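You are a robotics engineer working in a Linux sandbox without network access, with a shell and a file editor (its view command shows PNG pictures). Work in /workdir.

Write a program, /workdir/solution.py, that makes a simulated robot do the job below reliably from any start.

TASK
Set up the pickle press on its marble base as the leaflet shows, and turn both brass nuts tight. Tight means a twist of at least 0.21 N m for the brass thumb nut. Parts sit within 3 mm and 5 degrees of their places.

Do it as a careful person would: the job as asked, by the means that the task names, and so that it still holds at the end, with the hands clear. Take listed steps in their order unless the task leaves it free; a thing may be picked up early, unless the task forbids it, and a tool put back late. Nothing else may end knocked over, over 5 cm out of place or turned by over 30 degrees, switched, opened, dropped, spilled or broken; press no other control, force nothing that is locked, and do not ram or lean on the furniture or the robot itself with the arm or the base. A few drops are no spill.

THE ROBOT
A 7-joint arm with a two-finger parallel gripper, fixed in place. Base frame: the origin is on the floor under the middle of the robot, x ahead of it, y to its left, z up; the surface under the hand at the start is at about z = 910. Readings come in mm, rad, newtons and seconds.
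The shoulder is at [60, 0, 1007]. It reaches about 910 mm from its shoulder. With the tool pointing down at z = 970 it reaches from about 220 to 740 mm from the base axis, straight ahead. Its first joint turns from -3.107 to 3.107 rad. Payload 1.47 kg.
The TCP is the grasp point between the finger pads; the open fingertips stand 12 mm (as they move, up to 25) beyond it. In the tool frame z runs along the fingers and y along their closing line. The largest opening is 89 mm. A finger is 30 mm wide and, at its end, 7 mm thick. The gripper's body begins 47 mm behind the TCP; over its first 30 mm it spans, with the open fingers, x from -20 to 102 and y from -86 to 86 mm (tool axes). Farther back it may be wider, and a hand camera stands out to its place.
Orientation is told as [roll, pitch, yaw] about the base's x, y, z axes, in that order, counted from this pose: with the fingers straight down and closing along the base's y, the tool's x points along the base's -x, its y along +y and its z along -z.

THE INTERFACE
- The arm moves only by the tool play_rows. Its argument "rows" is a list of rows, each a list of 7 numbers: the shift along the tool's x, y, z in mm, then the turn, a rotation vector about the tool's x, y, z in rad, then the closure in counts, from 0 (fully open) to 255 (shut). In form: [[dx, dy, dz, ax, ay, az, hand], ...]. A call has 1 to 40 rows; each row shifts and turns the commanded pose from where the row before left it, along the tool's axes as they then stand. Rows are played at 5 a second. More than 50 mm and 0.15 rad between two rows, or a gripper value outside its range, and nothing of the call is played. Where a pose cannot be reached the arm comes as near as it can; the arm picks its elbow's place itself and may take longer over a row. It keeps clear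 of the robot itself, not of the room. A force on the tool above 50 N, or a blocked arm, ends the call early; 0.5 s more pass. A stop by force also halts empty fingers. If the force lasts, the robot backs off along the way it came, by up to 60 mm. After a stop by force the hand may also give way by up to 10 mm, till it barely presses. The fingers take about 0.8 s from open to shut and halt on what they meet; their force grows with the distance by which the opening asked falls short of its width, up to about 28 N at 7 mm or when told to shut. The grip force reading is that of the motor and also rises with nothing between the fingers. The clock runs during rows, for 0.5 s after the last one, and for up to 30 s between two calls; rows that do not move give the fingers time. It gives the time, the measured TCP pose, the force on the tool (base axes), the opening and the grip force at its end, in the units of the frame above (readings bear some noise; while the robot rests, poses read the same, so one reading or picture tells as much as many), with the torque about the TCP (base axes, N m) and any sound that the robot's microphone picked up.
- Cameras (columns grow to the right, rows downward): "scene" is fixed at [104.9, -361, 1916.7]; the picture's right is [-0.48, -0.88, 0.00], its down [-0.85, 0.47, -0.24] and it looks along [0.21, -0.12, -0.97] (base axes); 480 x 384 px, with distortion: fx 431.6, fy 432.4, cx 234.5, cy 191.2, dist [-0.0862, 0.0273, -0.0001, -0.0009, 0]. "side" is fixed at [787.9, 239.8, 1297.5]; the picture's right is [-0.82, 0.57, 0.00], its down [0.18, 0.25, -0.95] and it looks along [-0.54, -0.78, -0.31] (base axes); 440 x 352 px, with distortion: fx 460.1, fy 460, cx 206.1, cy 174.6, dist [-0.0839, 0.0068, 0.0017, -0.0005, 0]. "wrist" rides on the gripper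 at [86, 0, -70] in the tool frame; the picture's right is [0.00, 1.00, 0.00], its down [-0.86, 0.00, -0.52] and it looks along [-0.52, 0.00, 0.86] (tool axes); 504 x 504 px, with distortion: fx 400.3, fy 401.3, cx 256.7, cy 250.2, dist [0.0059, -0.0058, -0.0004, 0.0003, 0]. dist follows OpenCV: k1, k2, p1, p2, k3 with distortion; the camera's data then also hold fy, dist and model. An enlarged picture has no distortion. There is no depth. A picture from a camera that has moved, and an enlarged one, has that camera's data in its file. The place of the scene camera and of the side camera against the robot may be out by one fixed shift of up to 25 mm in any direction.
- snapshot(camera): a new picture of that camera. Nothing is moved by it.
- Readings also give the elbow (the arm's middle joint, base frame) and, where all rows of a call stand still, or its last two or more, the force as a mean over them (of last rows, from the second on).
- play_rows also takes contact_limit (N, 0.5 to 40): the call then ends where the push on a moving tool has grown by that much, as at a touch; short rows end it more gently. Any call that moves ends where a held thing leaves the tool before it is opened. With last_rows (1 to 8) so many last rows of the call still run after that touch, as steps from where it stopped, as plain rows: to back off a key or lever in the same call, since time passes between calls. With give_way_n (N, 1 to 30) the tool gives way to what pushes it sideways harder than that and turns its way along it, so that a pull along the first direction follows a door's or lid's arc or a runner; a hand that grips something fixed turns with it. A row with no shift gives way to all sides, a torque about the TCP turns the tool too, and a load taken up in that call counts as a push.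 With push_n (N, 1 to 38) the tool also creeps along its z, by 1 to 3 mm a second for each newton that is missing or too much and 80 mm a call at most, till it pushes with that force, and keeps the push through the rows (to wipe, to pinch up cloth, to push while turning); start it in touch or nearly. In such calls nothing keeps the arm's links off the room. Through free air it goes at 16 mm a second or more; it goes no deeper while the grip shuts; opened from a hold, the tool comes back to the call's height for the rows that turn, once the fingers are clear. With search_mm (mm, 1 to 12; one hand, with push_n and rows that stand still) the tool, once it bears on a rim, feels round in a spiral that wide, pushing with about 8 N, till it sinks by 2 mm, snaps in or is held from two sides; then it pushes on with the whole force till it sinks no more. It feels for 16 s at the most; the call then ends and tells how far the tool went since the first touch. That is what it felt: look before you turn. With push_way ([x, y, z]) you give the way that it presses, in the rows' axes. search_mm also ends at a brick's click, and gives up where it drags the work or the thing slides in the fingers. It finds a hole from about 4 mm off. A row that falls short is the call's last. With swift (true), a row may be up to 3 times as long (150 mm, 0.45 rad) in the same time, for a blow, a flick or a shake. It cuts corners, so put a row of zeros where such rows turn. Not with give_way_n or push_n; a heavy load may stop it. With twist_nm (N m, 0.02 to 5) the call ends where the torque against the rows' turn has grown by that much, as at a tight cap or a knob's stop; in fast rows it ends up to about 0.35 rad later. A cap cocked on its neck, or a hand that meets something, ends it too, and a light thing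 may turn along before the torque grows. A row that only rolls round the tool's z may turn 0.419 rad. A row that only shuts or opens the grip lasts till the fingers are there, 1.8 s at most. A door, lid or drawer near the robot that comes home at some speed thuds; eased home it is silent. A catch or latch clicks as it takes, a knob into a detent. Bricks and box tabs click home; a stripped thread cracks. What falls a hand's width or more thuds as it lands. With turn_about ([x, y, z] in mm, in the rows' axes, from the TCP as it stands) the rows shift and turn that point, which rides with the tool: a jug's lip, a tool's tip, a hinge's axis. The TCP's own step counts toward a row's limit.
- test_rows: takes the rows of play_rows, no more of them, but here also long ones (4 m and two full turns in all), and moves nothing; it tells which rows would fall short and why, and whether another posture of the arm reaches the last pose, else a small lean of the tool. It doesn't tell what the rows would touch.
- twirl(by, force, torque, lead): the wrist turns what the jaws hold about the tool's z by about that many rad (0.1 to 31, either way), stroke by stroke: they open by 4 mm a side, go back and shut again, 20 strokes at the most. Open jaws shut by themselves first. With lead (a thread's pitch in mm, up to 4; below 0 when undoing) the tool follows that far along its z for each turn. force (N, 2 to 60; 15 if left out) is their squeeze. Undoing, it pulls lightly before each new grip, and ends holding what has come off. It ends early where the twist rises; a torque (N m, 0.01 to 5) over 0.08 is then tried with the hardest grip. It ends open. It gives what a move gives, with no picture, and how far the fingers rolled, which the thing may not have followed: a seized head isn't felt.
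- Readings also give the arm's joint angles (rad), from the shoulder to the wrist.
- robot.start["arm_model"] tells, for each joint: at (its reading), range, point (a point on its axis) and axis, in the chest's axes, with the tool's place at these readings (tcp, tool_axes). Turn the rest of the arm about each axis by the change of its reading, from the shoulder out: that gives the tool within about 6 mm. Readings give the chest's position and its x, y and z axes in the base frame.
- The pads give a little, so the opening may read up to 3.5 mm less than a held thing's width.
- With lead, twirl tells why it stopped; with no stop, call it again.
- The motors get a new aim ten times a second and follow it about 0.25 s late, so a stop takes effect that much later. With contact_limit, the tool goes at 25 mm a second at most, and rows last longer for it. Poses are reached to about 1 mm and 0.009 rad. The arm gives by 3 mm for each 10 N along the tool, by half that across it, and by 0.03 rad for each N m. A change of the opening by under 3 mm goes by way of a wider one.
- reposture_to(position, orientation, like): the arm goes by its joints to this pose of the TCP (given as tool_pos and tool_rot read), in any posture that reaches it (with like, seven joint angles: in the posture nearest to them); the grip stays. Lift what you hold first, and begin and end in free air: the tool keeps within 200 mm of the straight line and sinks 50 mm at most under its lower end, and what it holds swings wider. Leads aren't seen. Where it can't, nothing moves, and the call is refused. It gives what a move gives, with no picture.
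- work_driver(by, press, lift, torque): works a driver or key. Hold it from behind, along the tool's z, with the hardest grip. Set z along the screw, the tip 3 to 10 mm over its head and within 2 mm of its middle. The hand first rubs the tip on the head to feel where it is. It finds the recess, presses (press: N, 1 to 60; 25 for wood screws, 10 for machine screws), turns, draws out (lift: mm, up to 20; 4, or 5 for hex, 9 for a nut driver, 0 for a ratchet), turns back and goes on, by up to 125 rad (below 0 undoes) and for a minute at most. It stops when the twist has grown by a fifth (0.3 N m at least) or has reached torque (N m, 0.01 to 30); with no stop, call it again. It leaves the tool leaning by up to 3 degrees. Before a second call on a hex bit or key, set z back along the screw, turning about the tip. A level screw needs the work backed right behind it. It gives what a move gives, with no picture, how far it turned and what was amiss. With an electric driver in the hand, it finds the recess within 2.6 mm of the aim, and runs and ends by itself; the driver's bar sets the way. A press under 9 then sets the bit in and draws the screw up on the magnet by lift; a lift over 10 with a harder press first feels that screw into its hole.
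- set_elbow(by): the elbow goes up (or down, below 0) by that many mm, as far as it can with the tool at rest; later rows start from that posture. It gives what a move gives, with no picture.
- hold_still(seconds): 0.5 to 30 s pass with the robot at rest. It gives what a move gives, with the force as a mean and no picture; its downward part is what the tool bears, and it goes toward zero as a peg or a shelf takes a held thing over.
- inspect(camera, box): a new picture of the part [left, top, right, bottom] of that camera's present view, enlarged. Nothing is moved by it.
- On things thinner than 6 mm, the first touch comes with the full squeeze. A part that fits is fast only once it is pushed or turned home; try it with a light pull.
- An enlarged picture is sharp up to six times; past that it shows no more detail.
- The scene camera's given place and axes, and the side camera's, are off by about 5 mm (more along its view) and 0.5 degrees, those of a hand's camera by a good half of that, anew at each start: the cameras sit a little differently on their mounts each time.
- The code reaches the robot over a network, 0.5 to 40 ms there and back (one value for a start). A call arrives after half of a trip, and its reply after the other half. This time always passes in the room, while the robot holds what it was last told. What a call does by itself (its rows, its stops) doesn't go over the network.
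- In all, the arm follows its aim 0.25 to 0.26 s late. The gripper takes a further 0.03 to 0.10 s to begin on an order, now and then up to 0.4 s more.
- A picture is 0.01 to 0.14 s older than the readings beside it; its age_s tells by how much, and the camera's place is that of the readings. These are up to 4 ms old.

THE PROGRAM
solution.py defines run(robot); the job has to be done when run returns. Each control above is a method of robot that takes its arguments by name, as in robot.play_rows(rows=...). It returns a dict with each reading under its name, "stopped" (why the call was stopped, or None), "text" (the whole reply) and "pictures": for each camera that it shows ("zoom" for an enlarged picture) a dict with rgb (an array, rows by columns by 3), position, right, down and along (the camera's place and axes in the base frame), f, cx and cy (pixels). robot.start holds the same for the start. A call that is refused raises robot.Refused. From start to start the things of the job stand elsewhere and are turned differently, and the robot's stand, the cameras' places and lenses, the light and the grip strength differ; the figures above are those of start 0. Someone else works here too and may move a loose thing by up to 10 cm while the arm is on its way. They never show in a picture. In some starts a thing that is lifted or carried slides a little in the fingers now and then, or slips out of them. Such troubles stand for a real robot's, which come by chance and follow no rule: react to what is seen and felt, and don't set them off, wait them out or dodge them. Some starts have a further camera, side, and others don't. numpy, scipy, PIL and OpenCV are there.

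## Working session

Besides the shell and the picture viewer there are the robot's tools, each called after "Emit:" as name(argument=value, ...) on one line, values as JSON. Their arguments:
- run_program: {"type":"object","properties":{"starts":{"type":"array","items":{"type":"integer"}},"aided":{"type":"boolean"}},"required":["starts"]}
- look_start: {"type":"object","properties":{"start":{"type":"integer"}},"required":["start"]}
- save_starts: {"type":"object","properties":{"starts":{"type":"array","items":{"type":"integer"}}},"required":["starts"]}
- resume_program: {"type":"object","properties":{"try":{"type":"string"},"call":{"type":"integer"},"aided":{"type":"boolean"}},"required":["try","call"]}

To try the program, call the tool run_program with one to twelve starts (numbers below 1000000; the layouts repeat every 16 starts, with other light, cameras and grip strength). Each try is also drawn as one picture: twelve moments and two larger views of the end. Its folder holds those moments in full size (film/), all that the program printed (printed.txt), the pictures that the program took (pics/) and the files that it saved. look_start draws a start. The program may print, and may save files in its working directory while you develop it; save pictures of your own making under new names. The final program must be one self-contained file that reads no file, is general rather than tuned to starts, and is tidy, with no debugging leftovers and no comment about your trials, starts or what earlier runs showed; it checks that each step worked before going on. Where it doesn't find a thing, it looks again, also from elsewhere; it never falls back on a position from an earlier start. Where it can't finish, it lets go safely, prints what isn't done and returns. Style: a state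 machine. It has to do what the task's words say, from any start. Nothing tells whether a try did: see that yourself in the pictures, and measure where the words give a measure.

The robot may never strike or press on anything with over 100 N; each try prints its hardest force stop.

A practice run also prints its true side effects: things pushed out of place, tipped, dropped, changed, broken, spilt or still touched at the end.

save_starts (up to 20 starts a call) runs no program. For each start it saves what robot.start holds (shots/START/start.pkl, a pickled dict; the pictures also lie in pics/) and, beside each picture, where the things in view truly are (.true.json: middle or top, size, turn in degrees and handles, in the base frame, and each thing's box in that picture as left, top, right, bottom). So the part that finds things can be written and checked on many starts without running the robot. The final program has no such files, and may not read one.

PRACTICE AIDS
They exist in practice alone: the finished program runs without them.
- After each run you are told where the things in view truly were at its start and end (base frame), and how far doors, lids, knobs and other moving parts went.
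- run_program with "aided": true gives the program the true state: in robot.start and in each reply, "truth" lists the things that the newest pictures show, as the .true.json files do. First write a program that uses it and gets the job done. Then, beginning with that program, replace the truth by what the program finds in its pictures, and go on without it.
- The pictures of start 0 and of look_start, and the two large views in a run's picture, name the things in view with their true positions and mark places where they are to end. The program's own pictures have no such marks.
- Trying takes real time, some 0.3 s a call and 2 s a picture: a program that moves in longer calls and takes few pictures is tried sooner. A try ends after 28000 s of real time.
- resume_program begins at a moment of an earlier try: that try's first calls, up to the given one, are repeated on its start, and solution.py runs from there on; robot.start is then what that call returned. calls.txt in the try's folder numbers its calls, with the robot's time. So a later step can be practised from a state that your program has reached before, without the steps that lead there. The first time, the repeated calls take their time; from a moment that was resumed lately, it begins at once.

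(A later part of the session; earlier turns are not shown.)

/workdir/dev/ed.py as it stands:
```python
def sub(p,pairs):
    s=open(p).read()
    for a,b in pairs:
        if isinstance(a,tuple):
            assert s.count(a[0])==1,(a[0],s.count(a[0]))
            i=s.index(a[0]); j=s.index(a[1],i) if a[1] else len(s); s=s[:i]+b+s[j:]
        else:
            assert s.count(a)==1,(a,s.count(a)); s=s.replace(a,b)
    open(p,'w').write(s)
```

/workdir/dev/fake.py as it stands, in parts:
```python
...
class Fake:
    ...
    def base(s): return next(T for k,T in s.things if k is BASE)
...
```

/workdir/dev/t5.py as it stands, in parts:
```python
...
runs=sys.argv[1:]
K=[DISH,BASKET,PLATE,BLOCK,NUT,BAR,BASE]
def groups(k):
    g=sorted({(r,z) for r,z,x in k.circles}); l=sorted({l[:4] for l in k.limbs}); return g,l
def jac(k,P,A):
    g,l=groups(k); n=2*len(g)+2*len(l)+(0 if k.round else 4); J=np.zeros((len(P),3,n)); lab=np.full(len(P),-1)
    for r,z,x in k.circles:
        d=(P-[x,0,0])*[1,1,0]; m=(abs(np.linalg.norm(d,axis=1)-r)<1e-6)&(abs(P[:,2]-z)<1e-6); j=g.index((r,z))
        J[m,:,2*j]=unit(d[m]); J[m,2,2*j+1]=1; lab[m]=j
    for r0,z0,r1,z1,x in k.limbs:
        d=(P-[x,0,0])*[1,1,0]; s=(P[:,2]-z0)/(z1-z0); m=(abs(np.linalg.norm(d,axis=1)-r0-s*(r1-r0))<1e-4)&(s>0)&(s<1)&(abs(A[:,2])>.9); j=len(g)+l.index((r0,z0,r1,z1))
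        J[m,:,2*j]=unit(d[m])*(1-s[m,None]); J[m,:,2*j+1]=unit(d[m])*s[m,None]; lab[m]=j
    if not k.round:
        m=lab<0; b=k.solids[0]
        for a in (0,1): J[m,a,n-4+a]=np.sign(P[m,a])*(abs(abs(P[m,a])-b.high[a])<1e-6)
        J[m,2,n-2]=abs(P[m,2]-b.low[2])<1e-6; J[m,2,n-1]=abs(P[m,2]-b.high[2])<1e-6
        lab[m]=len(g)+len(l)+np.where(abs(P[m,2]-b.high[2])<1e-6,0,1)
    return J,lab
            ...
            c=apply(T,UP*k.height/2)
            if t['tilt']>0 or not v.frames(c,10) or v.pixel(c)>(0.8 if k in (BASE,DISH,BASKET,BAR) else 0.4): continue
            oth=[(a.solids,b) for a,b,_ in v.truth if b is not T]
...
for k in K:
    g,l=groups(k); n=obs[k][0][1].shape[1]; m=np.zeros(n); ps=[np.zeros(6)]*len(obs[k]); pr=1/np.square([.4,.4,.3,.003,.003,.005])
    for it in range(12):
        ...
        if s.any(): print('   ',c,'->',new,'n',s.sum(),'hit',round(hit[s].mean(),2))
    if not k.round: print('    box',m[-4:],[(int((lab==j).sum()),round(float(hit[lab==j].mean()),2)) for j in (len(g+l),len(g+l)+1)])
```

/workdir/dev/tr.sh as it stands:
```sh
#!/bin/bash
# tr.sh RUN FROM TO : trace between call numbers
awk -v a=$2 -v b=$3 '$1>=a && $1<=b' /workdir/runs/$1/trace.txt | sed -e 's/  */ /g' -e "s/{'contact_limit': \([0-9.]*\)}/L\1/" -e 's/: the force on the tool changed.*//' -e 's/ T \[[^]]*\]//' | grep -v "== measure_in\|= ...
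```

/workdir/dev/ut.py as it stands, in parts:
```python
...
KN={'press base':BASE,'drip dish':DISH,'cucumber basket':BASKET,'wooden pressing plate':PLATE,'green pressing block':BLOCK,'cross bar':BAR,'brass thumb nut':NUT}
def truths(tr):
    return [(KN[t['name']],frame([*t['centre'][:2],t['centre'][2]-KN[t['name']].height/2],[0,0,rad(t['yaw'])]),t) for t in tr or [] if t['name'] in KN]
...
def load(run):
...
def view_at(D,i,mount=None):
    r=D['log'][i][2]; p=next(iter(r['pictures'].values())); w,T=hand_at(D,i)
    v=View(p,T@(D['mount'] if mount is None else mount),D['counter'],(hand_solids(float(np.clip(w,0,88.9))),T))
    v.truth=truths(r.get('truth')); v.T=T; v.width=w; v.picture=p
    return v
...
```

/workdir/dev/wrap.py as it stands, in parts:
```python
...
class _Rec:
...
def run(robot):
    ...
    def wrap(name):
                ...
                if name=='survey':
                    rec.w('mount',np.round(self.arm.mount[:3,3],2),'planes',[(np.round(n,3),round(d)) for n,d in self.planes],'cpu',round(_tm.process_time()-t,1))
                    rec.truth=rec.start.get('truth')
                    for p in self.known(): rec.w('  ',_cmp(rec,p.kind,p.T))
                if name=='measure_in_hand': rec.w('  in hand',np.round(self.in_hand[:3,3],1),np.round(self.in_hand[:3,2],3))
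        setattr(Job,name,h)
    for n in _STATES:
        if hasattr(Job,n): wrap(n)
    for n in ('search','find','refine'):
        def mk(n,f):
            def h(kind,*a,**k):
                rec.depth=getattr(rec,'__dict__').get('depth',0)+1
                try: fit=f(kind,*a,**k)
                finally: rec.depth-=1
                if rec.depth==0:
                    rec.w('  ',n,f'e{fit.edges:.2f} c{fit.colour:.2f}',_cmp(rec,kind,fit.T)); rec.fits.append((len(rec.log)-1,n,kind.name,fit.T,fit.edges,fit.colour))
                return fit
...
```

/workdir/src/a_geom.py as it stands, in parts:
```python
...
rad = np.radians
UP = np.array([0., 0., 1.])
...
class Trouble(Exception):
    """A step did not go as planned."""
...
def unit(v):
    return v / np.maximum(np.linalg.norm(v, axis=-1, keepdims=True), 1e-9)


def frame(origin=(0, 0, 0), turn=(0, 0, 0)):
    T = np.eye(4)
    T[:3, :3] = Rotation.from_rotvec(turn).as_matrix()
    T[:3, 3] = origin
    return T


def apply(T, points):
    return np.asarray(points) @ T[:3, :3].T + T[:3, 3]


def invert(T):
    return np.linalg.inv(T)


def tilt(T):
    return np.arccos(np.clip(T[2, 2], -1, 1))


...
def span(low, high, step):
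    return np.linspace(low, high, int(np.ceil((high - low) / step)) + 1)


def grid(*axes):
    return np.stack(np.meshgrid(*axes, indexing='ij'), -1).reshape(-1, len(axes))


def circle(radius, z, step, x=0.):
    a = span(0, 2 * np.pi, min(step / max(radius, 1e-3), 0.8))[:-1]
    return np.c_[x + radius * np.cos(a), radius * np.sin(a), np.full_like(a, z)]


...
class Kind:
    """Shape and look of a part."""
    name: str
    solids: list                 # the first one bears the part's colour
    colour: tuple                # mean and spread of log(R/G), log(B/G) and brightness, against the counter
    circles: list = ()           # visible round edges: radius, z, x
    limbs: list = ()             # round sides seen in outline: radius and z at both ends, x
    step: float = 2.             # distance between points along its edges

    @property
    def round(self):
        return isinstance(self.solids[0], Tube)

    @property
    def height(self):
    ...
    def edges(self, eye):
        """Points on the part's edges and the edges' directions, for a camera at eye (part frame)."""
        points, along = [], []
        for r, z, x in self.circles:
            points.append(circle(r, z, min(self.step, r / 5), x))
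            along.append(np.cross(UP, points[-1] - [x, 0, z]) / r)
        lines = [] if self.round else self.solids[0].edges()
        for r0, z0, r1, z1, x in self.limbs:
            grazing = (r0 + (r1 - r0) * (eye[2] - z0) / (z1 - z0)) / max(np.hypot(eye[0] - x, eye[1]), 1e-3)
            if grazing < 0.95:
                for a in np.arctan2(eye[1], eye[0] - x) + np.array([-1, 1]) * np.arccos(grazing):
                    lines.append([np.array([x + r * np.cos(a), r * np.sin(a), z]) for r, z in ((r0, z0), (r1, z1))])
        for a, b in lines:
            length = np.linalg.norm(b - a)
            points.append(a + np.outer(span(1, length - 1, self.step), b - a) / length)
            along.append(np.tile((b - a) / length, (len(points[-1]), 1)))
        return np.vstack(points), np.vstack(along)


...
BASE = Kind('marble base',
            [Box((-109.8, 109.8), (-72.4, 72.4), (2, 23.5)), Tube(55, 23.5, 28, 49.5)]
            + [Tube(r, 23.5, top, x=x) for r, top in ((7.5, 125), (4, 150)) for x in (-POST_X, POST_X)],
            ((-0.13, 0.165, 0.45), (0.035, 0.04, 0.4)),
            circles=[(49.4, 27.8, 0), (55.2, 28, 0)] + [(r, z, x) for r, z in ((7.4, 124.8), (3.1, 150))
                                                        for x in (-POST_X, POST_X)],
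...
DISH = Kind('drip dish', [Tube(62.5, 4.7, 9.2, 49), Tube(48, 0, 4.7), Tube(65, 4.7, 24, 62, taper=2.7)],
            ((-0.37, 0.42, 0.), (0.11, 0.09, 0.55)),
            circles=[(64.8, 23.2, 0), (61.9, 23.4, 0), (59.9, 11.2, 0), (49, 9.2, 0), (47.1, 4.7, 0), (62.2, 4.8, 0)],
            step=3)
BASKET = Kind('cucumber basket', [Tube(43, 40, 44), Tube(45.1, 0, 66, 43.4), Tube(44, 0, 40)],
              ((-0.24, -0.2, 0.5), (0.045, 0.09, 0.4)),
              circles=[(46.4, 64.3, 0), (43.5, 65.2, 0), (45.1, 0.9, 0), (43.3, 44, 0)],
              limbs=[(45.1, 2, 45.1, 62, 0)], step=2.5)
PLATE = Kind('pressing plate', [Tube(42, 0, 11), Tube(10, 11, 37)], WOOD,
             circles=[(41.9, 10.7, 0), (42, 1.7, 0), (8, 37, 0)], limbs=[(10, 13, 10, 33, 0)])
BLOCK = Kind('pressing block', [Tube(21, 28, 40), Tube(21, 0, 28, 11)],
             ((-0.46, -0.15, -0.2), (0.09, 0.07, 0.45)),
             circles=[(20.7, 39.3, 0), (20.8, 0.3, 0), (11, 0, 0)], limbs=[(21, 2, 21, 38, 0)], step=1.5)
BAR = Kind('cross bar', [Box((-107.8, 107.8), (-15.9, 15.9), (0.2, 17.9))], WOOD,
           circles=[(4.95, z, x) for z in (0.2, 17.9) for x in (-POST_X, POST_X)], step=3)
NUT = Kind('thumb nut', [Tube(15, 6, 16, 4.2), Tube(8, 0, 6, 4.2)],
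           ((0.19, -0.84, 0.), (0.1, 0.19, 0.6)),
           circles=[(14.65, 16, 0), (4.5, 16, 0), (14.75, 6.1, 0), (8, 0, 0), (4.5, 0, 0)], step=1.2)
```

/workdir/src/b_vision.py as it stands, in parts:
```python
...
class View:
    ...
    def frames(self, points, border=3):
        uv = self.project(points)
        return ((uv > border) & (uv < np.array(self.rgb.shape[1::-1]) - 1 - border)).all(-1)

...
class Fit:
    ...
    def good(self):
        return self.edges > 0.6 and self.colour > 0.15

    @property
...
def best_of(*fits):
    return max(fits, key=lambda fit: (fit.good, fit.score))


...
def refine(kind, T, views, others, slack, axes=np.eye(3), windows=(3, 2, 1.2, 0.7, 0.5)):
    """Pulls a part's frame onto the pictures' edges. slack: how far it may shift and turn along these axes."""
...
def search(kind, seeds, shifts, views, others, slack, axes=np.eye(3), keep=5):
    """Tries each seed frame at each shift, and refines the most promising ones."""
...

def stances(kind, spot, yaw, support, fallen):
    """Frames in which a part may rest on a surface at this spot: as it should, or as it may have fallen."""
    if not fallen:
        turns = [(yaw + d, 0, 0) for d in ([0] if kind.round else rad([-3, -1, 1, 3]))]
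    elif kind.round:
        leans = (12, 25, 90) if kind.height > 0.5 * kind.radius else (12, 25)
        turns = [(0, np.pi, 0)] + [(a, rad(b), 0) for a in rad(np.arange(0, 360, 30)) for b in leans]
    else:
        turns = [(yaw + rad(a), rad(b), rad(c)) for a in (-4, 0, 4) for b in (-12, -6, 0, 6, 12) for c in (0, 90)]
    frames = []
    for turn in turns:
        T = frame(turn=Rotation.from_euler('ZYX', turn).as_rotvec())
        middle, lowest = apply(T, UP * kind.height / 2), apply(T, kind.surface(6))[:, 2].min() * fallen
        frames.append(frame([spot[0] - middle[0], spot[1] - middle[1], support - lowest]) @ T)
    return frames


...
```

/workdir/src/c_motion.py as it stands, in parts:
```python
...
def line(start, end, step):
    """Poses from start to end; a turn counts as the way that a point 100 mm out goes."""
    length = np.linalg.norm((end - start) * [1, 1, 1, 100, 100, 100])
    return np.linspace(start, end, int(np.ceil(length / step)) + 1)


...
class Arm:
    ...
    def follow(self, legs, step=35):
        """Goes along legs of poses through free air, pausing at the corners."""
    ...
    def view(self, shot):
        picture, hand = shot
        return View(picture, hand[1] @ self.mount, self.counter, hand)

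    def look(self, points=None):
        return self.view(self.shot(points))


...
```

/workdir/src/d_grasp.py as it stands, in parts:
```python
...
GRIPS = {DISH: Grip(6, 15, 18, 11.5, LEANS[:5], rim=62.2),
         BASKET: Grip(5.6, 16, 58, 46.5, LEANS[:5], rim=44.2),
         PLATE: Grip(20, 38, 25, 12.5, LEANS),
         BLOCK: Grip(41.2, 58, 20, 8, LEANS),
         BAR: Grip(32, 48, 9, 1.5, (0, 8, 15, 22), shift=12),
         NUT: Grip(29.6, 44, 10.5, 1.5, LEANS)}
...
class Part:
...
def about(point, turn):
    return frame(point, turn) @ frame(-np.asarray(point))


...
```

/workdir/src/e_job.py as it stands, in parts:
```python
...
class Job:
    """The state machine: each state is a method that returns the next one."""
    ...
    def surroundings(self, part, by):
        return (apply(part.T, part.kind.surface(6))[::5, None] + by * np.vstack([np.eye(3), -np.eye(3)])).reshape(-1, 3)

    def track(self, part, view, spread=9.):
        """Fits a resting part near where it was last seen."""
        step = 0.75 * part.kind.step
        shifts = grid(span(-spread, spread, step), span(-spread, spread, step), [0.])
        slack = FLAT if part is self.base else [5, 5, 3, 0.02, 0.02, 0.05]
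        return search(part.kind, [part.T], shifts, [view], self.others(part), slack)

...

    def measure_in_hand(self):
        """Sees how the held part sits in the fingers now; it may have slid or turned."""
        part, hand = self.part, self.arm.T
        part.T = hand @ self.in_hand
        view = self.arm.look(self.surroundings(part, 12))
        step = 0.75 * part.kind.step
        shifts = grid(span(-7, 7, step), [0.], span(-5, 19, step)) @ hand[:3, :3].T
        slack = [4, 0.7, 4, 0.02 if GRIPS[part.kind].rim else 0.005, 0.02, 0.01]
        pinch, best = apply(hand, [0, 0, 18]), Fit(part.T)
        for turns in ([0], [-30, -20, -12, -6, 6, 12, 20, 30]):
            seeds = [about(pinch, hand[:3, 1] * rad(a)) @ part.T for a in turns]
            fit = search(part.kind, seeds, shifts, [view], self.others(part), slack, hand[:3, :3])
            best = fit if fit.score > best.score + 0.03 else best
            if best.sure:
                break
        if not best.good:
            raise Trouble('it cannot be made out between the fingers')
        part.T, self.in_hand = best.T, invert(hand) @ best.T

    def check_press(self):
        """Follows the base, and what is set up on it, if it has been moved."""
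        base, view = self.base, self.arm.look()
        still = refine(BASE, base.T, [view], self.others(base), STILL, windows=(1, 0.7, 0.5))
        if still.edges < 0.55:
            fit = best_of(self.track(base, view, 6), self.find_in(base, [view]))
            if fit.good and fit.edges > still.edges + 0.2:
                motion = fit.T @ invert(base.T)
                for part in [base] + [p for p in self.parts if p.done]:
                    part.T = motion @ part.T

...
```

View /workdir/o.png

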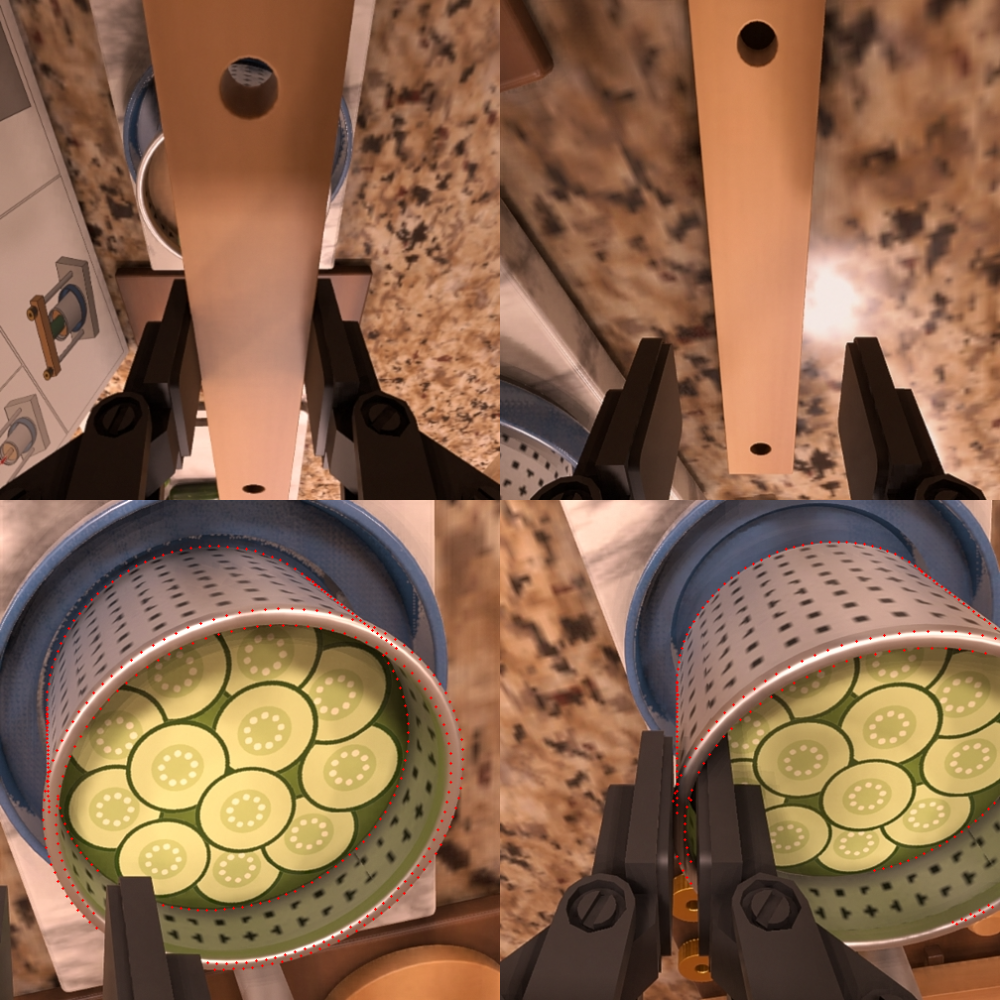

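```bash
cd /workdir && python - <<'EOF'
exec(open('dev/ed.py').read())
sub('src/a_geom.py',[
("    limbs: list = ()  ","    bead: tuple = ()             # a rolled rim: its radius, its z and half its thickness\n    limbs: list = ()  "),
("        lines = [] if self.round else","""        for side in (1, -1) if self.bead else ():
            core = circle(*self.bead[:2], self.step)
            along.append(unit(np.cross(UP, core)))
            points.append(core + side * self.bead[2] * unit(np.cross(along[-1], core - eye)))
        lines = [] if self.round else"""),
("circles=[(46.4, 64.3, 0), (43.5, 65.2, 0), (45.1, 0.9, 0), (43.3, 44, 0)],","circles=[(45.1, 0.9, 0), (43.3, 44, 0)], bead=(45, 64.4, 1.6),"),
("""circles=[(64.8, 23.2, 0), (61.9, 23.4, 0), (59.9, 11.2, 0), (49, 9.2, 0), (47.1, 4.7, 0), (62.2, 4.8, 0)],
            step=3)""","""circles=[(59.9, 11.2, 0), (49, 9.2, 0), (47.1, 4.7, 0), (62.2, 4.8, 0)], bead=(63.4, 22.6, 1.5), step=3)"""),
])
sub('dev/t5.py',[("K=[DISH,BASKET,PLATE,BLOCK,NUT,BAR,BASE]","K=[DISH,BASKET]"),
("def jac(k,P,A):\n    g,l=groups(k); n=2*len(g)+2*len(l)+(0 if k.round else 4)","def jac(k,P,A):\n    g,l=groups(k); n=2*len(g)+2*len(l)+(3 if k.round else 4)"),
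("    if not k.round:\n        m=lab<0","    if k.bead:\n        m=lab<0; e=unit(P[m]*[1,1,0]); J[m,:,-3]=e; J[m,2,-2]=1; J[m,:,-1]=unit(P[m]-e*k.bead[0]-UP*k.bead[1]); lab[m]=len(g)+len(l)\n    if not k.round:\n        m=lab<0"),
("    if not k.round: print('    box'","    if k.bead: print('    bead',np.add(k.bead,m[-3:]),round(hit[lab==len(g+l)].mean(),2))\n    if not k.round: print('    box'"),
("pr=1/np.square([.4,.4,.3,","pr=1/np.square([.3,.3,.1,"),
])
EOF
python dev/t5.py 019_start16 019_start18 019_start21 019_start28 020_start17 020_start19 020_start22 020_start27
```

```text
Traceback (most recent call last):
  File "/workdir/dev/t5.py", line 37, in <module>
    obs[k].append((np.c_[ac,np.cross(pts-c,ac)],Jm,found,clear,lab,f.T[:3,3]-T[:3,3],np.hypot(.15,.6*o.pixel),f.edges))
    ~~~^^^
KeyError: Kind(name='marble base', solids=[<__main__.Box object at 0x7fb66901f230>, <__main__.Tube object at 0x7fb66901ee40>, <__main__.Tube object at 0x7fb6688bfd90>, <__main__.Tube object at 0x7fb6688bfed0>, <__main__.Tube object at 0x7fb668906520>, <__main__.Tube object at 0x7fb668906650>], colour=((-0.13, 0.165, 0.45), (0.035, 0.04, 0.4)), circles=[(49.4, 27.8, 0), (55.2, 28, 0), (7.4, 124.8, -86.0), (7.4, 124.8, 86.0), (3.1, 150, -86.0), (3.1, 150, 86.0)], bead=(), limbs=[(7.45, 26, 7.45, 124, -86.0), (7.45, 26, 7.45, 124, 86.0), (3.95, 126, 3.95, 148, -86.0), (3.95, 126, 3.95, 148, 86.0)], step=4)
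```

```bash
cd /workdir && sed -i "s/if t\['tilt'\]>0 or not/if k not in K or t['tilt']>0 or not/" dev/t5.py && python dev/t5.py 019_start16 019_start18 019_start21 019_start28 020_start17 020_start19 020_start22 020_start27 2>&1 | cut -c1-200
```

```text
drip dish 218 edges [0.72 0.82] offset [0.21 0.01 0.  ] [0.31 0.29 0.03]
    (47.1, 4.7) -> [46.99  5.22] n 7957 hit 0.83
    (49, 9.2) -> [48.89  9.71] n 8671 hit 0.9
    (59.9, 11.2) -> [59.83 11.64] n 9672 hit 0.74
    (62.2, 4.8) -> [62.14  5.23] n 2983 hit 0.75
    bead [63.13 23.46  1.53] 0.91
cucumber basket 191 edges [0.65 0.74] offset [-0.07 -0.03  0.  ] [0.2  0.21 0.03]
    (43.3, 44) -> [43.62 43.82] n 3164 hit 0.77
    (45.1, 0.9) -> [45.27  1.1 ] n 5493 hit 0.78
    (45.1, 2, 45.1, 62) -> [45.32 45.23] n 7440 hit 0.77
    bead [45.01 64.84  1.48] 0.79
```

```bash
cd /workdir && python - <<'EOF'
exec(open('dev/ed.py').read())
sub('src/a_geom.py',[
("circles=[(45.1, 0.9, 0), (43.3, 44, 0)], bead=(45, 64.4, 1.6),","circles=[(45.2, 2, 0), (43.4, 45, 0)], bead=(45, 65.8, 1.5),"),
("circles=[(59.9, 11.2, 0), (49, 9.2, 0), (47.1, 4.7, 0), (62.2, 4.8, 0)], bead=(63.4, 22.6, 1.5)","circles=[(59.8, 11.6, 0), (48.9, 9.7, 0), (47, 5.2, 0), (62.1, 5.2, 0)], bead=(63.1, 23.5, 1.5)"),
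])
EOF
python dev/t5.py 019_start16 019_start18 019_start21 019_start28 020_start17 020_start19 020_start22 020_start27 2>&1 | cut -c1-200; python - <<'EOF'
exec(open('/workdir/dev/ut.py').read())
D=load('020_start19')
print([t for t in D['log'][0][2]['truth'] if 'basket' in t['name'] or 'dish' in t['name']])
print([t for t in D['log'][99][2]['truth'] if 'basket' in t['name'] or 'drip' in t['name']])
EOF
```

```text
drip dish 218 edges [0.75 0.83] offset [0.2 0.  0. ] [0.32 0.29 0.03]
    (47, 5.2) -> [46.99  5.24] n 8047 hit 0.83
    (48.9, 9.7) -> [48.89  9.73] n 8714 hit 0.91
    (59.8, 11.6) -> [59.84 11.53] n 9846 hit 0.74
    (62.1, 5.2) -> [62.24  5.33] n 2791 hit 0.76
    bead [63.09 23.58  1.53] 0.92
cucumber basket 191 edges [0.67 0.79] offset [-0.04 -0.04 -0.  ] [0.22 0.26 0.03]
    (43.4, 45) -> [43.92 44.  ] n 3325 hit 0.84
    (45.2, 2) -> [45.49  1.39] n 5582 hit 0.82
    (45.1, 2, 45.1, 62) -> [45.59 45.25] n 7432 hit 0.78
    bead [44.98 65.71  1.39] 0.86
[{'name': 'drip dish', 'centre': [594.0, -370.0, 934.0], 'size': [130.0, 130.0, 24.0], 'yaw': -135.0, 'tilt': 0, 'foot_top_z': [922.0, 946.0]}, {'name': 'cucumber basket', 'centre': [472.0, -330.0, 955.0], 'size': [93.0, 93.0, 66.0], 'yaw': -135.0, 'tilt': 0, 'foot_top_z': [922.0, 988.0]}]
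[{'name': 'drip dish', 'centre': [389.0, -501.0, 946.0], 'size': [130.0, 130.0, 24.0], 'yaw': -134.0, 'tilt': 0, 'foot_top_z': [934.0, 958.0]}, {'name': 'cucumber basket', 'centre': [389.0, -501.0, 972.0], 'size': [93.0, 93.0, 66.0], 'yaw': -139.0, 'tilt': 0, 'foot_top_z': [939.0, 1005.0]}]
```

```bash
cd /workdir && python - <<'EOF'
exec(open('dev/ed.py').read())
sub('src/a_geom.py',[
("circles=[(45.2, 2, 0), (43.4, 45, 0)], bead=(45, 65.8, 1.5),","circles=[(45.5, 1, 0), (44, 44, 0)], bead=(45, 66, 1.4),"),
("limbs=[(45.1, 2, 45.1, 62, 0)]","limbs=[(45.5, 2, 45.5, 62, 0)]"),
("bead=(63.1, 23.5, 1.5)","bead=(63.1, 23.6, 1.5)"),
])
EOF
python dev/t5.py 019_start16 019_start18 019_start21 019_start28 020_start17 020_start19 020_start22 020_start27 2>&1 | tail -5 | cut -c1-200
cat > dev/t16.py <<'EOF'
# benchmark of the close-up fits on logged pictures, from disturbed starting frames
exec(open('/workdir/dev/ut.py').read())
exec(os.environ.get('X',''))
import re
class R0:
    def __init__(s,st): s.start=st
res={}; t00=time.time()
for run in sys.argv[1:]:
    D=load(run); L=D['log']; job=Job(R0(L[0][2])); job.middle=truths(L[0][2]['truth'])[0][1][:3,3]; state=None; done=set()
    for line_ in open(f'/workdir/runs/{run}/trace.txt'):
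        m=re.match(r'\s*(\d+)\s+\S+ == (\w+) ',line_)
        if m: state=m[2]; continue
        m=re.match(r'\s*(\d+)\s+\S+\s+(?:oracle|search e\S+ c\S+|follow e\S+ c\S+) (\w+ \w+)',line_)
        if not m or int(m[1]) in done: continue
        i=int(m[1]); kind=next(k for k in KN.values() if k.name==m[2]); done.add(i)
        if kind is BASE or os.environ.get('K',kind.name) not in kind.name: continue
        v=view_at(D,i); ts=[x for x in v.truth if x[0] is kind]; rng=np.random.default_rng(i)
        if not ts: continue
        k,T,t=min(ts,key=lambda x:np.linalg.norm(x[1][:3,3]-v.T[:3,3]))
        if t['tilt']>1 or not v.frames(apply(T,UP*k.height/2),-60): continue
        job.parts=[Part(a,T=b) for a,b,_ in v.truth if a is not BASE]; job.base.T=next((b for a,b,_ in v.truth if a is BASE),None)
        part=job.part=next(p for p in job.parts if p.T is T)
        job.arm.reading=next(r for n,a,r in L[i::-1] if isinstance(r,dict) and 'tool_pos' in r); job.arm.look=lambda *a:v
        if state=='measure_in_hand':
            slip=rng.choice([0,4,7,14]); job.in_hand=frame([rng.normal(0,1),0,-slip])@invert(v.T)@T; tag='hand'
            f=job.fit_in_hand(v)
        else:
            part.T=frame(np.r_[rng.normal(0,2.5,2),rng.normal(0,.5)])@T; f=job.track(part,v); tag='rest'
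        e=apply(f.T,UP*k.height/2)-t['centre']; el=np.r_[e[:2]@v.T[:2,0],e[:2]@v.T[:2,1],e[2]]
        bad=not f.good or np.abs(e).max()>2.2 or abs(np.degrees(tilt(f.T))-t['tilt'])>2.5
        if bad: print('  BAD',run,i,tag,k.name,f'e{f.edges:.2f} c{f.colour:.2f}',el,round(np.degrees(tilt(f.T)),1),flush=True)
        else: res.setdefault((k.name,tag),[]).append([*el,np.degrees(tilt(f.T)),f.edges])
for k,r in sorted(res.items()): r=np.array(r); print(k,len(r),'mean',r.mean(0),'std',r[:,:3].std(0),'min e',r[:,4].min().round(2))
print('time',round(time.time()-t00))
EOF
python - <<'EOF'
exec(open('/workdir/dev/ed.py').read())
sub('/workdir/src/b_vision.py',[
("        return self.edges > 0.6 and self.colour > 0.15\n","        return self.edges > (0.6 if self.colour > 0.15 else 0.76)\n"),
("def stances(",'''def follow(kind, T, seeds, shifts, view, others, slack, axes=np.eye(3)):
    """Like search, but the part is taken to be still at T unless the picture speaks against that."""
    still = refine(kind, T, [view], others, slack, axes)
    fit = search(kind, seeds, shifts, [view], others, slack, axes) if still.edges < 0.88 else still
    return fit if fit.score > still.score + 0.02 else still


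def stances('''),
])
sub('/workdir/src/e_job.py',[
("        return search(part.kind, [part.T], shifts, [view], self.others(part), slack)","        return follow(part.kind, part.T, [part.T], shifts, view, self.others(part), slack)"),
(("    def measure_in_hand(self):","    def check_press(self):"),'''    def fit_in_hand(self, view):
        """Fits the held part, which may have slid between the pads or swung about their closing line."""
        kind, hand, others = self.part.kind, self.arm.T, self.others(self.part)
        T, axes, step = hand @ self.in_hand, hand[:3, :3], 0.75 * kind.step
        shifts = grid(span(-7, 7, step), [0.], span(-5, 19, step)) @ axes.T
        slack = [4, 0.7, 4, 0.02 if GRIPS[kind].rim else 0.005, 0.02, 0.01]
        fit = follow(kind, T, [T], shifts, view, others, slack, axes)
        if not fit.sure:
            seeds = [about(apply(hand, UP * 18), axes[:, 1] * a) @ T for a in rad([-30, -20, -12, -6, 6, 12, 20, 30])]
            swung = search(kind, seeds, shifts, [view], others, slack, axes)
            fit = swung if swung.score > fit.score + 0.03 else fit
        return fit

    def measure_in_hand(self):
        """Sees how the held part sits in the fingers now."""
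        part, arm = self.part, self.arm
        part.T = arm.T @ self.in_hand
        fit = self.fit_in_hand(arm.look(self.surroundings(part, 12)))
        if not fit.good:
            raise Trouble('it cannot be made out between the fingers')
        part.T, self.in_hand = fit.T, invert(arm.T) @ fit.T

'''),
])
sub('/workdir/dev/wrap.py',[("('search','find','refine')","('search','find','refine','follow')")])
EOF
(python dev/t16.py 019_start16 019_start18 019_start21 020_start19 > /tmp/a.txt & python dev/t16.py 019_start28 020_start17 020_start22 020_start27 > /tmp/b.txt; wait); cat /tmp/a.txt /tmp/b.txt
```

```text
cucumber basket 192 edges [0.7  0.83] offset [-0.01 -0.02  0.  ] [0.27 0.3  0.03]
    (44, 44) -> [44.25 43.55] n 3116 hit 0.87
    (45.5, 1) -> [45.68  1.51] n 5814 hit 0.88
    (45.5, 2, 45.5, 62) -> [45.74 45.68] n 7401 hit 0.86
    bead [44.93 65.84  1.36] 0.88
  BAD 019_start16 68 hand cucumber basket e0.81 c0.83 [-0.12  0.95  2.67] 0.4
  BAD 019_start18 45 hand drip dish e0.77 c0.97 [-5.2  -0.12 -4.47] 1.5
  BAD 019_start21 62 hand cucumber basket e0.79 c0.82 [-1.05  0.11 -2.64] 1.3
  BAD 020_start19 45 hand drip dish e0.76 c0.79 [ 2.23 -0.36  7.3 ] 0.6
  BAD 020_start19 119 rest cucumber basket e0.70 c0.88 [-2.64 -3.84 -0.17] 1.6
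('cross bar', 'hand') 7 mean [-0.24  0.03  0.23  0.24  0.91] std [0.56 0.21 0.3 ] min e 0.9
('cross bar', 'rest') 18 mean [-0.03  0.19  0.18  0.37  0.94] std [0.48 0.27 0.39] min e 0.92
('cucumber basket', 'hand') 9 mean [ 0.01  0.1  -0.15  0.57  0.86] std [0.39 0.32 0.3 ] min e 0.8
('cucumber basket', 'rest') 14 mean [-0.08  0.2   0.1   0.43  0.89] std [0.39 0.29 0.31] min e 0.82
('drip dish', 'hand') 8 mean [-0.13  0.19  0.34  0.56  0.85] std [0.37 0.27 0.44] min e 0.82
('drip dish', 'rest') 12 mean [-0.11  0.29  0.1   0.36  0.84] std [0.69 0.37 0.47] min e 0.75
('pressing block', 'hand') 8 mean [-0.08  0.22  0.24  0.53  0.85] std [0.44 0.34 0.4 ] min e 0.83
('pressing block', 'rest') 12 mean [-0.07  0.2   0.25  0.45  0.89] std [0.39 0.37 0.24] min e 0.86
('pressing plate', 'hand') 8 mean [-0.62  0.24 -0.37  0.21  0.87] std [0.39 0.31 0.44] min e 0.79
('pressing plate', 'rest') 13 mean [-0.32  0.14  0.4   0.15  0.9 ] std [0.44 0.27 0.4 ] min e 0.83
('thumb nut', 'hand') 16 mean [0.19 0.18 0.41 0.33 0.82] std [0.54 0.25 0.51] min e 0.72
('thumb nut', 'rest') 24 mean [0.54 0.3  0.6  0.24 0.89] std [0.58 0.24 0.3 ] min e 0.76
time 136
  BAD 019_start28 154 hand thumb nut e0.76 c0.47 [ 2.19 -0.45  2.84] 4.4
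  BAD 020_start17 98 hand pressing plate e0.77 c0.79 [-2.43 -0.12 -0.7 ] 0.3
  BAD 020_start17 134 rest cross bar e0.90 c0.88 [-0.34  0.33  1.55] 2.9
  BAD 020_start22 45 hand drip dish e0.63 c0.86 [-3.17 -0.22 -2.64] 0.2
  BAD 020_start27 68 hand cucumber basket e0.81 c0.79 [1.02 0.39 2.29] 1.1
  BAD 020_start27 119 hand pressing plate e0.63 c0.74 [ 1.73 -0.04  9.3 ] 0.3
('cross bar', 'hand') 4 mean [-0.73 -0.3   0.03  0.16  0.9 ] std [0.14 0.35 0.25] min e 0.89
('cross bar', 'rest') 25 mean [-0.09 -0.02 -0.03  0.39  0.89] std [0.34 0.48 0.41] min e 0.74
('cucumber basket', 'hand') 8 mean [ 0.13  0.2  -0.39  0.55  0.81] std [0.7 0.2 0.8] min e 0.74
('cucumber basket', 'rest') 12 mean [-0.06  0.25 -0.2   0.28  0.88] std [0.45 0.37 0.32] min e 0.81
('drip dish', 'hand') 12 mean [-0.16  0.12 -0.06  0.36  0.82] std [0.35 0.43 0.39] min e 0.76
('drip dish', 'rest') 12 mean [ 0.02  0.33 -0.25  0.14  0.83] std [0.5  0.4  0.26] min e 0.79
('pressing block', 'hand') 7 mean [-0.38  0.03  0.13  1.13  0.84] std [0.62 0.35 0.29] min e 0.81
('pressing block', 'rest') 12 mean [-0.32  0.1   0.06  0.65  0.87] std [0.46 0.4  0.35] min e 0.8
('pressing plate', 'hand') 6 mean [-0.64  0.27 -0.42  0.26  0.84] std [0.7  0.25 0.44] min e 0.79
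('pressing plate', 'rest') 14 mean [-0.51  0.23  0.08  0.22  0.9 ] std [0.64 0.32 0.61] min e 0.83
('thumb nut', 'hand') 7 mean [-0.24  0.05  0.17  0.44  0.81] std [0.59 0.34 0.49] min e 0.69
('thumb nut', 'rest') 12 mean [0.15 0.35 0.4  0.19 0.87] std [0.25 0.19 0.25] min e 0.77
time 137
```

```bash
cd /workdir && python - <<'EOF'
exec(open('/workdir/dev/ed.py').read())
sub('/workdir/src/a_geom.py',[("circles=[(45.5, 1, 0), (44, 44, 0)], bead=(45, 66, 1.4),","circles=[(45.7, 1.5, 0), (44.3, 43.6, 0)], bead=(44.95, 65.9, 1.4),"),("limbs=[(45.5, 2, 45.5, 62, 0)]","limbs=[(45.7, 2, 45.7, 62, 0)]")])
sub('/workdir/src/b_vision.py',[
(("def follow(kind","def stances("),'''def follow(kind, guesses, shifts, view, others, slack, axes=np.eye(3)):
    """Fits a part near the first of these frames, where it is taken to be unless the picture speaks against that."""
    def refined(T):
        return refine(kind, T, [view], others, slack, axes)

    best = refined(guesses[0])
    if best.edges < 0.88:
        other = best_of(search(kind, guesses[:1], shifts, [view], others, slack, axes), *map(refined, guesses[1:]))
        best = other if other.score > best.score + 0.02 else best
        nearer = 2.5 * unit(view.eye - best.T[:3, 3])    # depth is the hardest to tell
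        for step in () if kind is BASE else (nearer, -nearer):
            while (other := refined(frame(step) @ best.T)).score > best.score + 0.01:
                best = other
    return best


'''),
])
sub('/workdir/src/e_job.py',[
("follow(part.kind, part.T, [part.T], shifts, view, self.others(part), slack)","follow(part.kind, [part.T], shifts, view, self.others(part), slack)"),
("follow(kind, T, [T], shifts, view, others, slack, axes)","follow(kind, [frame(-UP * slid) @ T for slid in range(0, 19, 3)], shifts, view, others, slack, axes)"),
])
EOF
sed -i 's/job.in_hand=frame(\[rng.normal(0,1),0,-slip\])@invert(v.T)@T/job.in_hand=frame([rng.normal(0,1),0,0])@invert(v.T)@frame(UP*slip)@T/' dev/t16.py
(python dev/t16.py 019_start16 019_start18 019_start21 020_start19 > /tmp/a.txt & python dev/t16.py 019_start28 020_start17 020_start22 020_start27 > /tmp/b.txt; wait); cat /tmp/a.txt /tmp/b.txt | grep "BAD\|hand\|time"; dev/tr.sh 020_start17 138 185 150 | grep -v "repos\|refine"
```

```text
  BAD 019_start16 91 hand pressing plate e0.80 c0.85 [-2.73  0.08 -1.72] 0.0
  BAD 020_start19 250 hand thumb nut e0.79 c0.43 [1.33 0.5  2.23] 2.5
('cross bar', 'hand') 7 mean [-0.25  0.03  0.23  0.24  0.91] std [0.55 0.21 0.3 ] min e 0.9
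('cucumber basket', 'hand') 11 mean [-0.17  0.16 -0.13  0.55  0.83] std [0.43 0.34 0.33] min e 0.78
('drip dish', 'hand') 10 mean [0.01 0.18 0.37 0.59 0.85] std [0.31 0.3  0.46] min e 0.82
('pressing block', 'hand') 8 mean [-0.08  0.23  0.24  0.54  0.85] std [0.43 0.36 0.4 ] min e 0.83
('pressing plate', 'hand') 7 mean [-0.53  0.23 -0.25  0.2   0.88] std [0.35 0.33 0.36] min e 0.85
('thumb nut', 'hand') 15 mean [0.48 0.18 0.6  0.55 0.83] std [0.59 0.28 0.62] min e 0.77
time 178
  BAD 019_start28 102 rest pressing block e0.87 c0.32 [-0.38 -0.19  0.65] 2.5
  BAD 019_start28 154 hand thumb nut e0.76 c0.47 [ 2.19 -0.44  2.84] 4.4
  BAD 019_start28 160 hand thumb nut e0.79 c0.51 [1.43 0.15 1.45] 2.5
  BAD 020_start17 98 hand pressing plate e0.79 c0.83 [-2.8  -0.15 -0.88] 0.3
  BAD 020_start17 134 rest cross bar e0.90 c0.88 [-0.34  0.33  1.55] 2.9
  BAD 020_start22 127 hand cucumber basket e0.75 c0.76 [ 0.1   0.07 -2.33] 0.9
('cross bar', 'hand') 4 mean [-0.73 -0.3   0.03  0.16  0.91] std [0.13 0.35 0.25] min e 0.89
('cucumber basket', 'hand') 8 mean [ 0.05  0.34 -0.57  0.84  0.79] std [0.73 0.5  0.43] min e 0.74
('drip dish', 'hand') 13 mean [-0.12  0.07 -0.01  0.42  0.82] std [0.38 0.48 0.43] min e 0.77
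('pressing block', 'hand') 7 mean [-0.38  0.04  0.15  1.17  0.85] std [0.62 0.36 0.28] min e 0.81
('pressing plate', 'hand') 7 mean [-0.67  0.28 -0.44  0.25  0.84] std [0.64 0.23 0.41] min e 0.79
('thumb nut', 'hand') 6 mean [-0.16  0.03  0.29  0.51  0.83] std [0.44 0.37 0.62] min e 0.71
time 180
138 226.6 == put_aside cross bar
139 228.1 play_ 5 L3.0 [229.8, -469.8, 961.3] [-7 0 30] F [0.7, -0.2, -0.8] w 34.4 
141 231.8 play_ 15 L3.0 [229.7, -470.1, 943.0] [-7 0 30] F [-0.4, 0.4, 0.5] w 34.1 stopped in row 12
142 232.8 play_ 6 L3.0 [229.7, -470.2, 943.0] [-7 0 30] F [0.5, 0.7, 1.6] w 34.1 stopped in row 2
142 232.8 == let_go cross bar
143 233.9 play_ 2 [229.7, -470.2, 943.0] [-7 0 30] F [0.0, 0.13, -0.02] w 41.9 
144 236.1 play_ 8 [229.8, -467.1, 1002.9] [-7 0 30] F [-0.4, 0.4, 0.2] w 41.9 
145 236.1 search e0.96 c0.50 cross bar [ 242. -465.6 919.2] yaw -150.0 tilt 0.6 ERR [-0. 0.4 0.2] (yaw 30 tilt 0)
145 236.1 == approach cross bar
146 238.6 play_ 2 [229.7, -467.1, 1002.8] [-7 0 30] F [0.06, -0.36, 0.04] w 48.0 
147 240.3 play_ 6 [233.2, -472.8, 982.3] [ 1 0 30] F [-0.3, 0.1, -0.5] w 48.0 
149 241.1 search e0.95 c0.41 cross bar [ 242. -465.5 919.1] yaw -150.0 tilt 0.5 ERR [0. 0.5 0.1] (yaw 30 tilt 0)
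149 241.1 == take cross bar
150 242.6 play_ 2 [231.9, -471.9, 972.6] [ 1 0 30] F [0.6, 1.2, 0.6] w 48.0 
152 245.8 play_ 10 L3.0 [232.4, -473.0, 935.3] [ 1 0 30] F [0.2, -0.3, -0.3] w 48.0 
153 245.8 search e0.94 c0.42 cross bar [ 242.2 -465.4 918.9] yaw -150.0 tilt 0.5 ERR [ 0.2 0.6 -0.1] (yaw 30 tilt 0)
154 247.8 play_ 3 [232.2, -473.0, 935.7] [ 1 0 30] F [-0.31, 0.06, 0.01] w 32.0 
155 249.4 play_ 5 [232.7, -471.7, 948.9] [ 1 0 30] F [0.8, -0.1, -0.5] w 32.0 
155 249.4 == carry cross bar
156 252.6 play_ 13 [379.3, -510.3, 1105.5] [ 0 0 45] F [0.3, -0.1, -0.9] w 32.0 
157 253.3 == set_down cross bar
158 253.3 search e0.92 c0.30 cross bar [ 389.8 -501.6 1088.3] yaw -135.0 tilt 0.2 ERR [0.8 0.4 0.3] (yaw 45 tilt 1)
158 253.3 in hand [-12.4 0.4 25.8] [ 0. 0. -1.]
160 255.5 play_ 4 L3.0 [380.6, -509.9, 1091.9] [ 0 0 45] F [1.0, 0.0, -1.4] w 32.0 
161 256.2 play_ 1 L3.0 [380.6, -510.8, 1088.6] [ 0 0 45] F [0.4, -0.2, 0.4] w 32.0 
163 260.4 play_ 16 L3.0 [381.7, -510.3, 1063.2] [ 0 0 45] F [0.8, -0.5, -1.3] w 32.0 stopped in row 15
164 261.6 play_ 4 L3.0 [381.0, -511.3, 1061.6] [ 0 0 45] F [-0.3, 0.0, -0.3] w 32.0 stopped in row 3
165 261.6 search e0.91 c0.30 cross bar [ 389.4 -502.3 1044.4] yaw -135.0 tilt 0.2 ERR [ 0.4 0.7 -0.6] (yaw 45 tilt 0)
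165 261.6 in hand [-12.3 0.4 26.2] [-0.004 0. -1. ]
165 261.6 == let_go cross bar
166 263.3 play_ 2 [381.7, -511.4, 1061.2] [ 0 0 45] F [0.06, 0.09, 0.09] w 42.4 
167 265.4 play_ 8 [375.8, -501.9, 1122.0] [ 0 0 45] F [-0.2, -0.6, 1.0] w 42.4 
167 265.4 == check_placed cross bar
168 265.4 search e0.93 c0.31 cross bar [ 389.4 -502.2 1043.9] yaw -135.0 tilt 0.3 ERR [ 0.4 0.8 -0.1] (yaw 45 tilt 0)
169 265.4 == approach thumb nut
170 268.1 play_ 2 [375.7, -501.8, 1122.1] [ 0 0 45] F [0.15, 0.06, -0.18] w 44.4 
171 271.1 play_ 12 [211.2, -586.3, 992.9] [ 0 0 45] F [0.3, 0.6, 0.4] w 44.4 
173 271.9 search e0.87 c0.24 thumb nut [ 208.5 -583.7 930.3] yaw -0.0 tilt 0.2 ERR [-0.5 0.3 0.3] (yaw -62 tilt 0)
173 271.9 == take thumb nut
174 273.5 play_ 2 [209.3, -583.3, 984.7] [ 0 0 45] F [-0.3, 1.0, -0.1] w 44.4 
176 276.6 play_ 9 L3.0 [209.8, -583.2, 947.1] [ 0 0 45] F [0.4, 0.6, -0.6] w 44.4 
177 276.6 search e0.72 c0.19 thumb nut [ 208.6 -583.7 930.2] yaw -0.1 tilt 1.3 ERR [-0.4 0.3 0.2] (yaw -62 tilt 0)
178 278.7 play_ 3 [209.3, -583.2, 947.2] [ 0 0 45] F [0.13, 0.08, 0.12] w 29.3 
179 280.2 play_ 5 [208.4, -583.9, 958.9] [ 0 0 45] F [-0.5, -0.3, -1.3] w 29.3 
179 280.2 == carry thumb nut
180 284.8 play_ 19 [450.2, -441.2, 1105.3] [ 0 0 45] F [-0.4, 0.0, -0.7] w 29.3 
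181 285.5 == set_down thumb nut
182 285.5 search e0.77 c0.31 thumb nut [ 449.1 -441.6 1088.1] yaw -0.1 tilt 0.0 ERR [0.1 0.4 0.1] (yaw -62 tilt 1)
182 285.5 in hand [ 0.6 0.5 25.2] [ 0.005 -0. -1. ]
184 286.9 play_ 1 L3.0 [451.3, -440.7, 1105.0] [ 0 0 45] F [0.7, -0.2, -1.3] w 29.3 
185 288.4 play_ 5 L3.0 [450.9, -440.9, 1087.5] [ 0 0 45] F [0.0, 0.4, -1.1] w 29.3 
```

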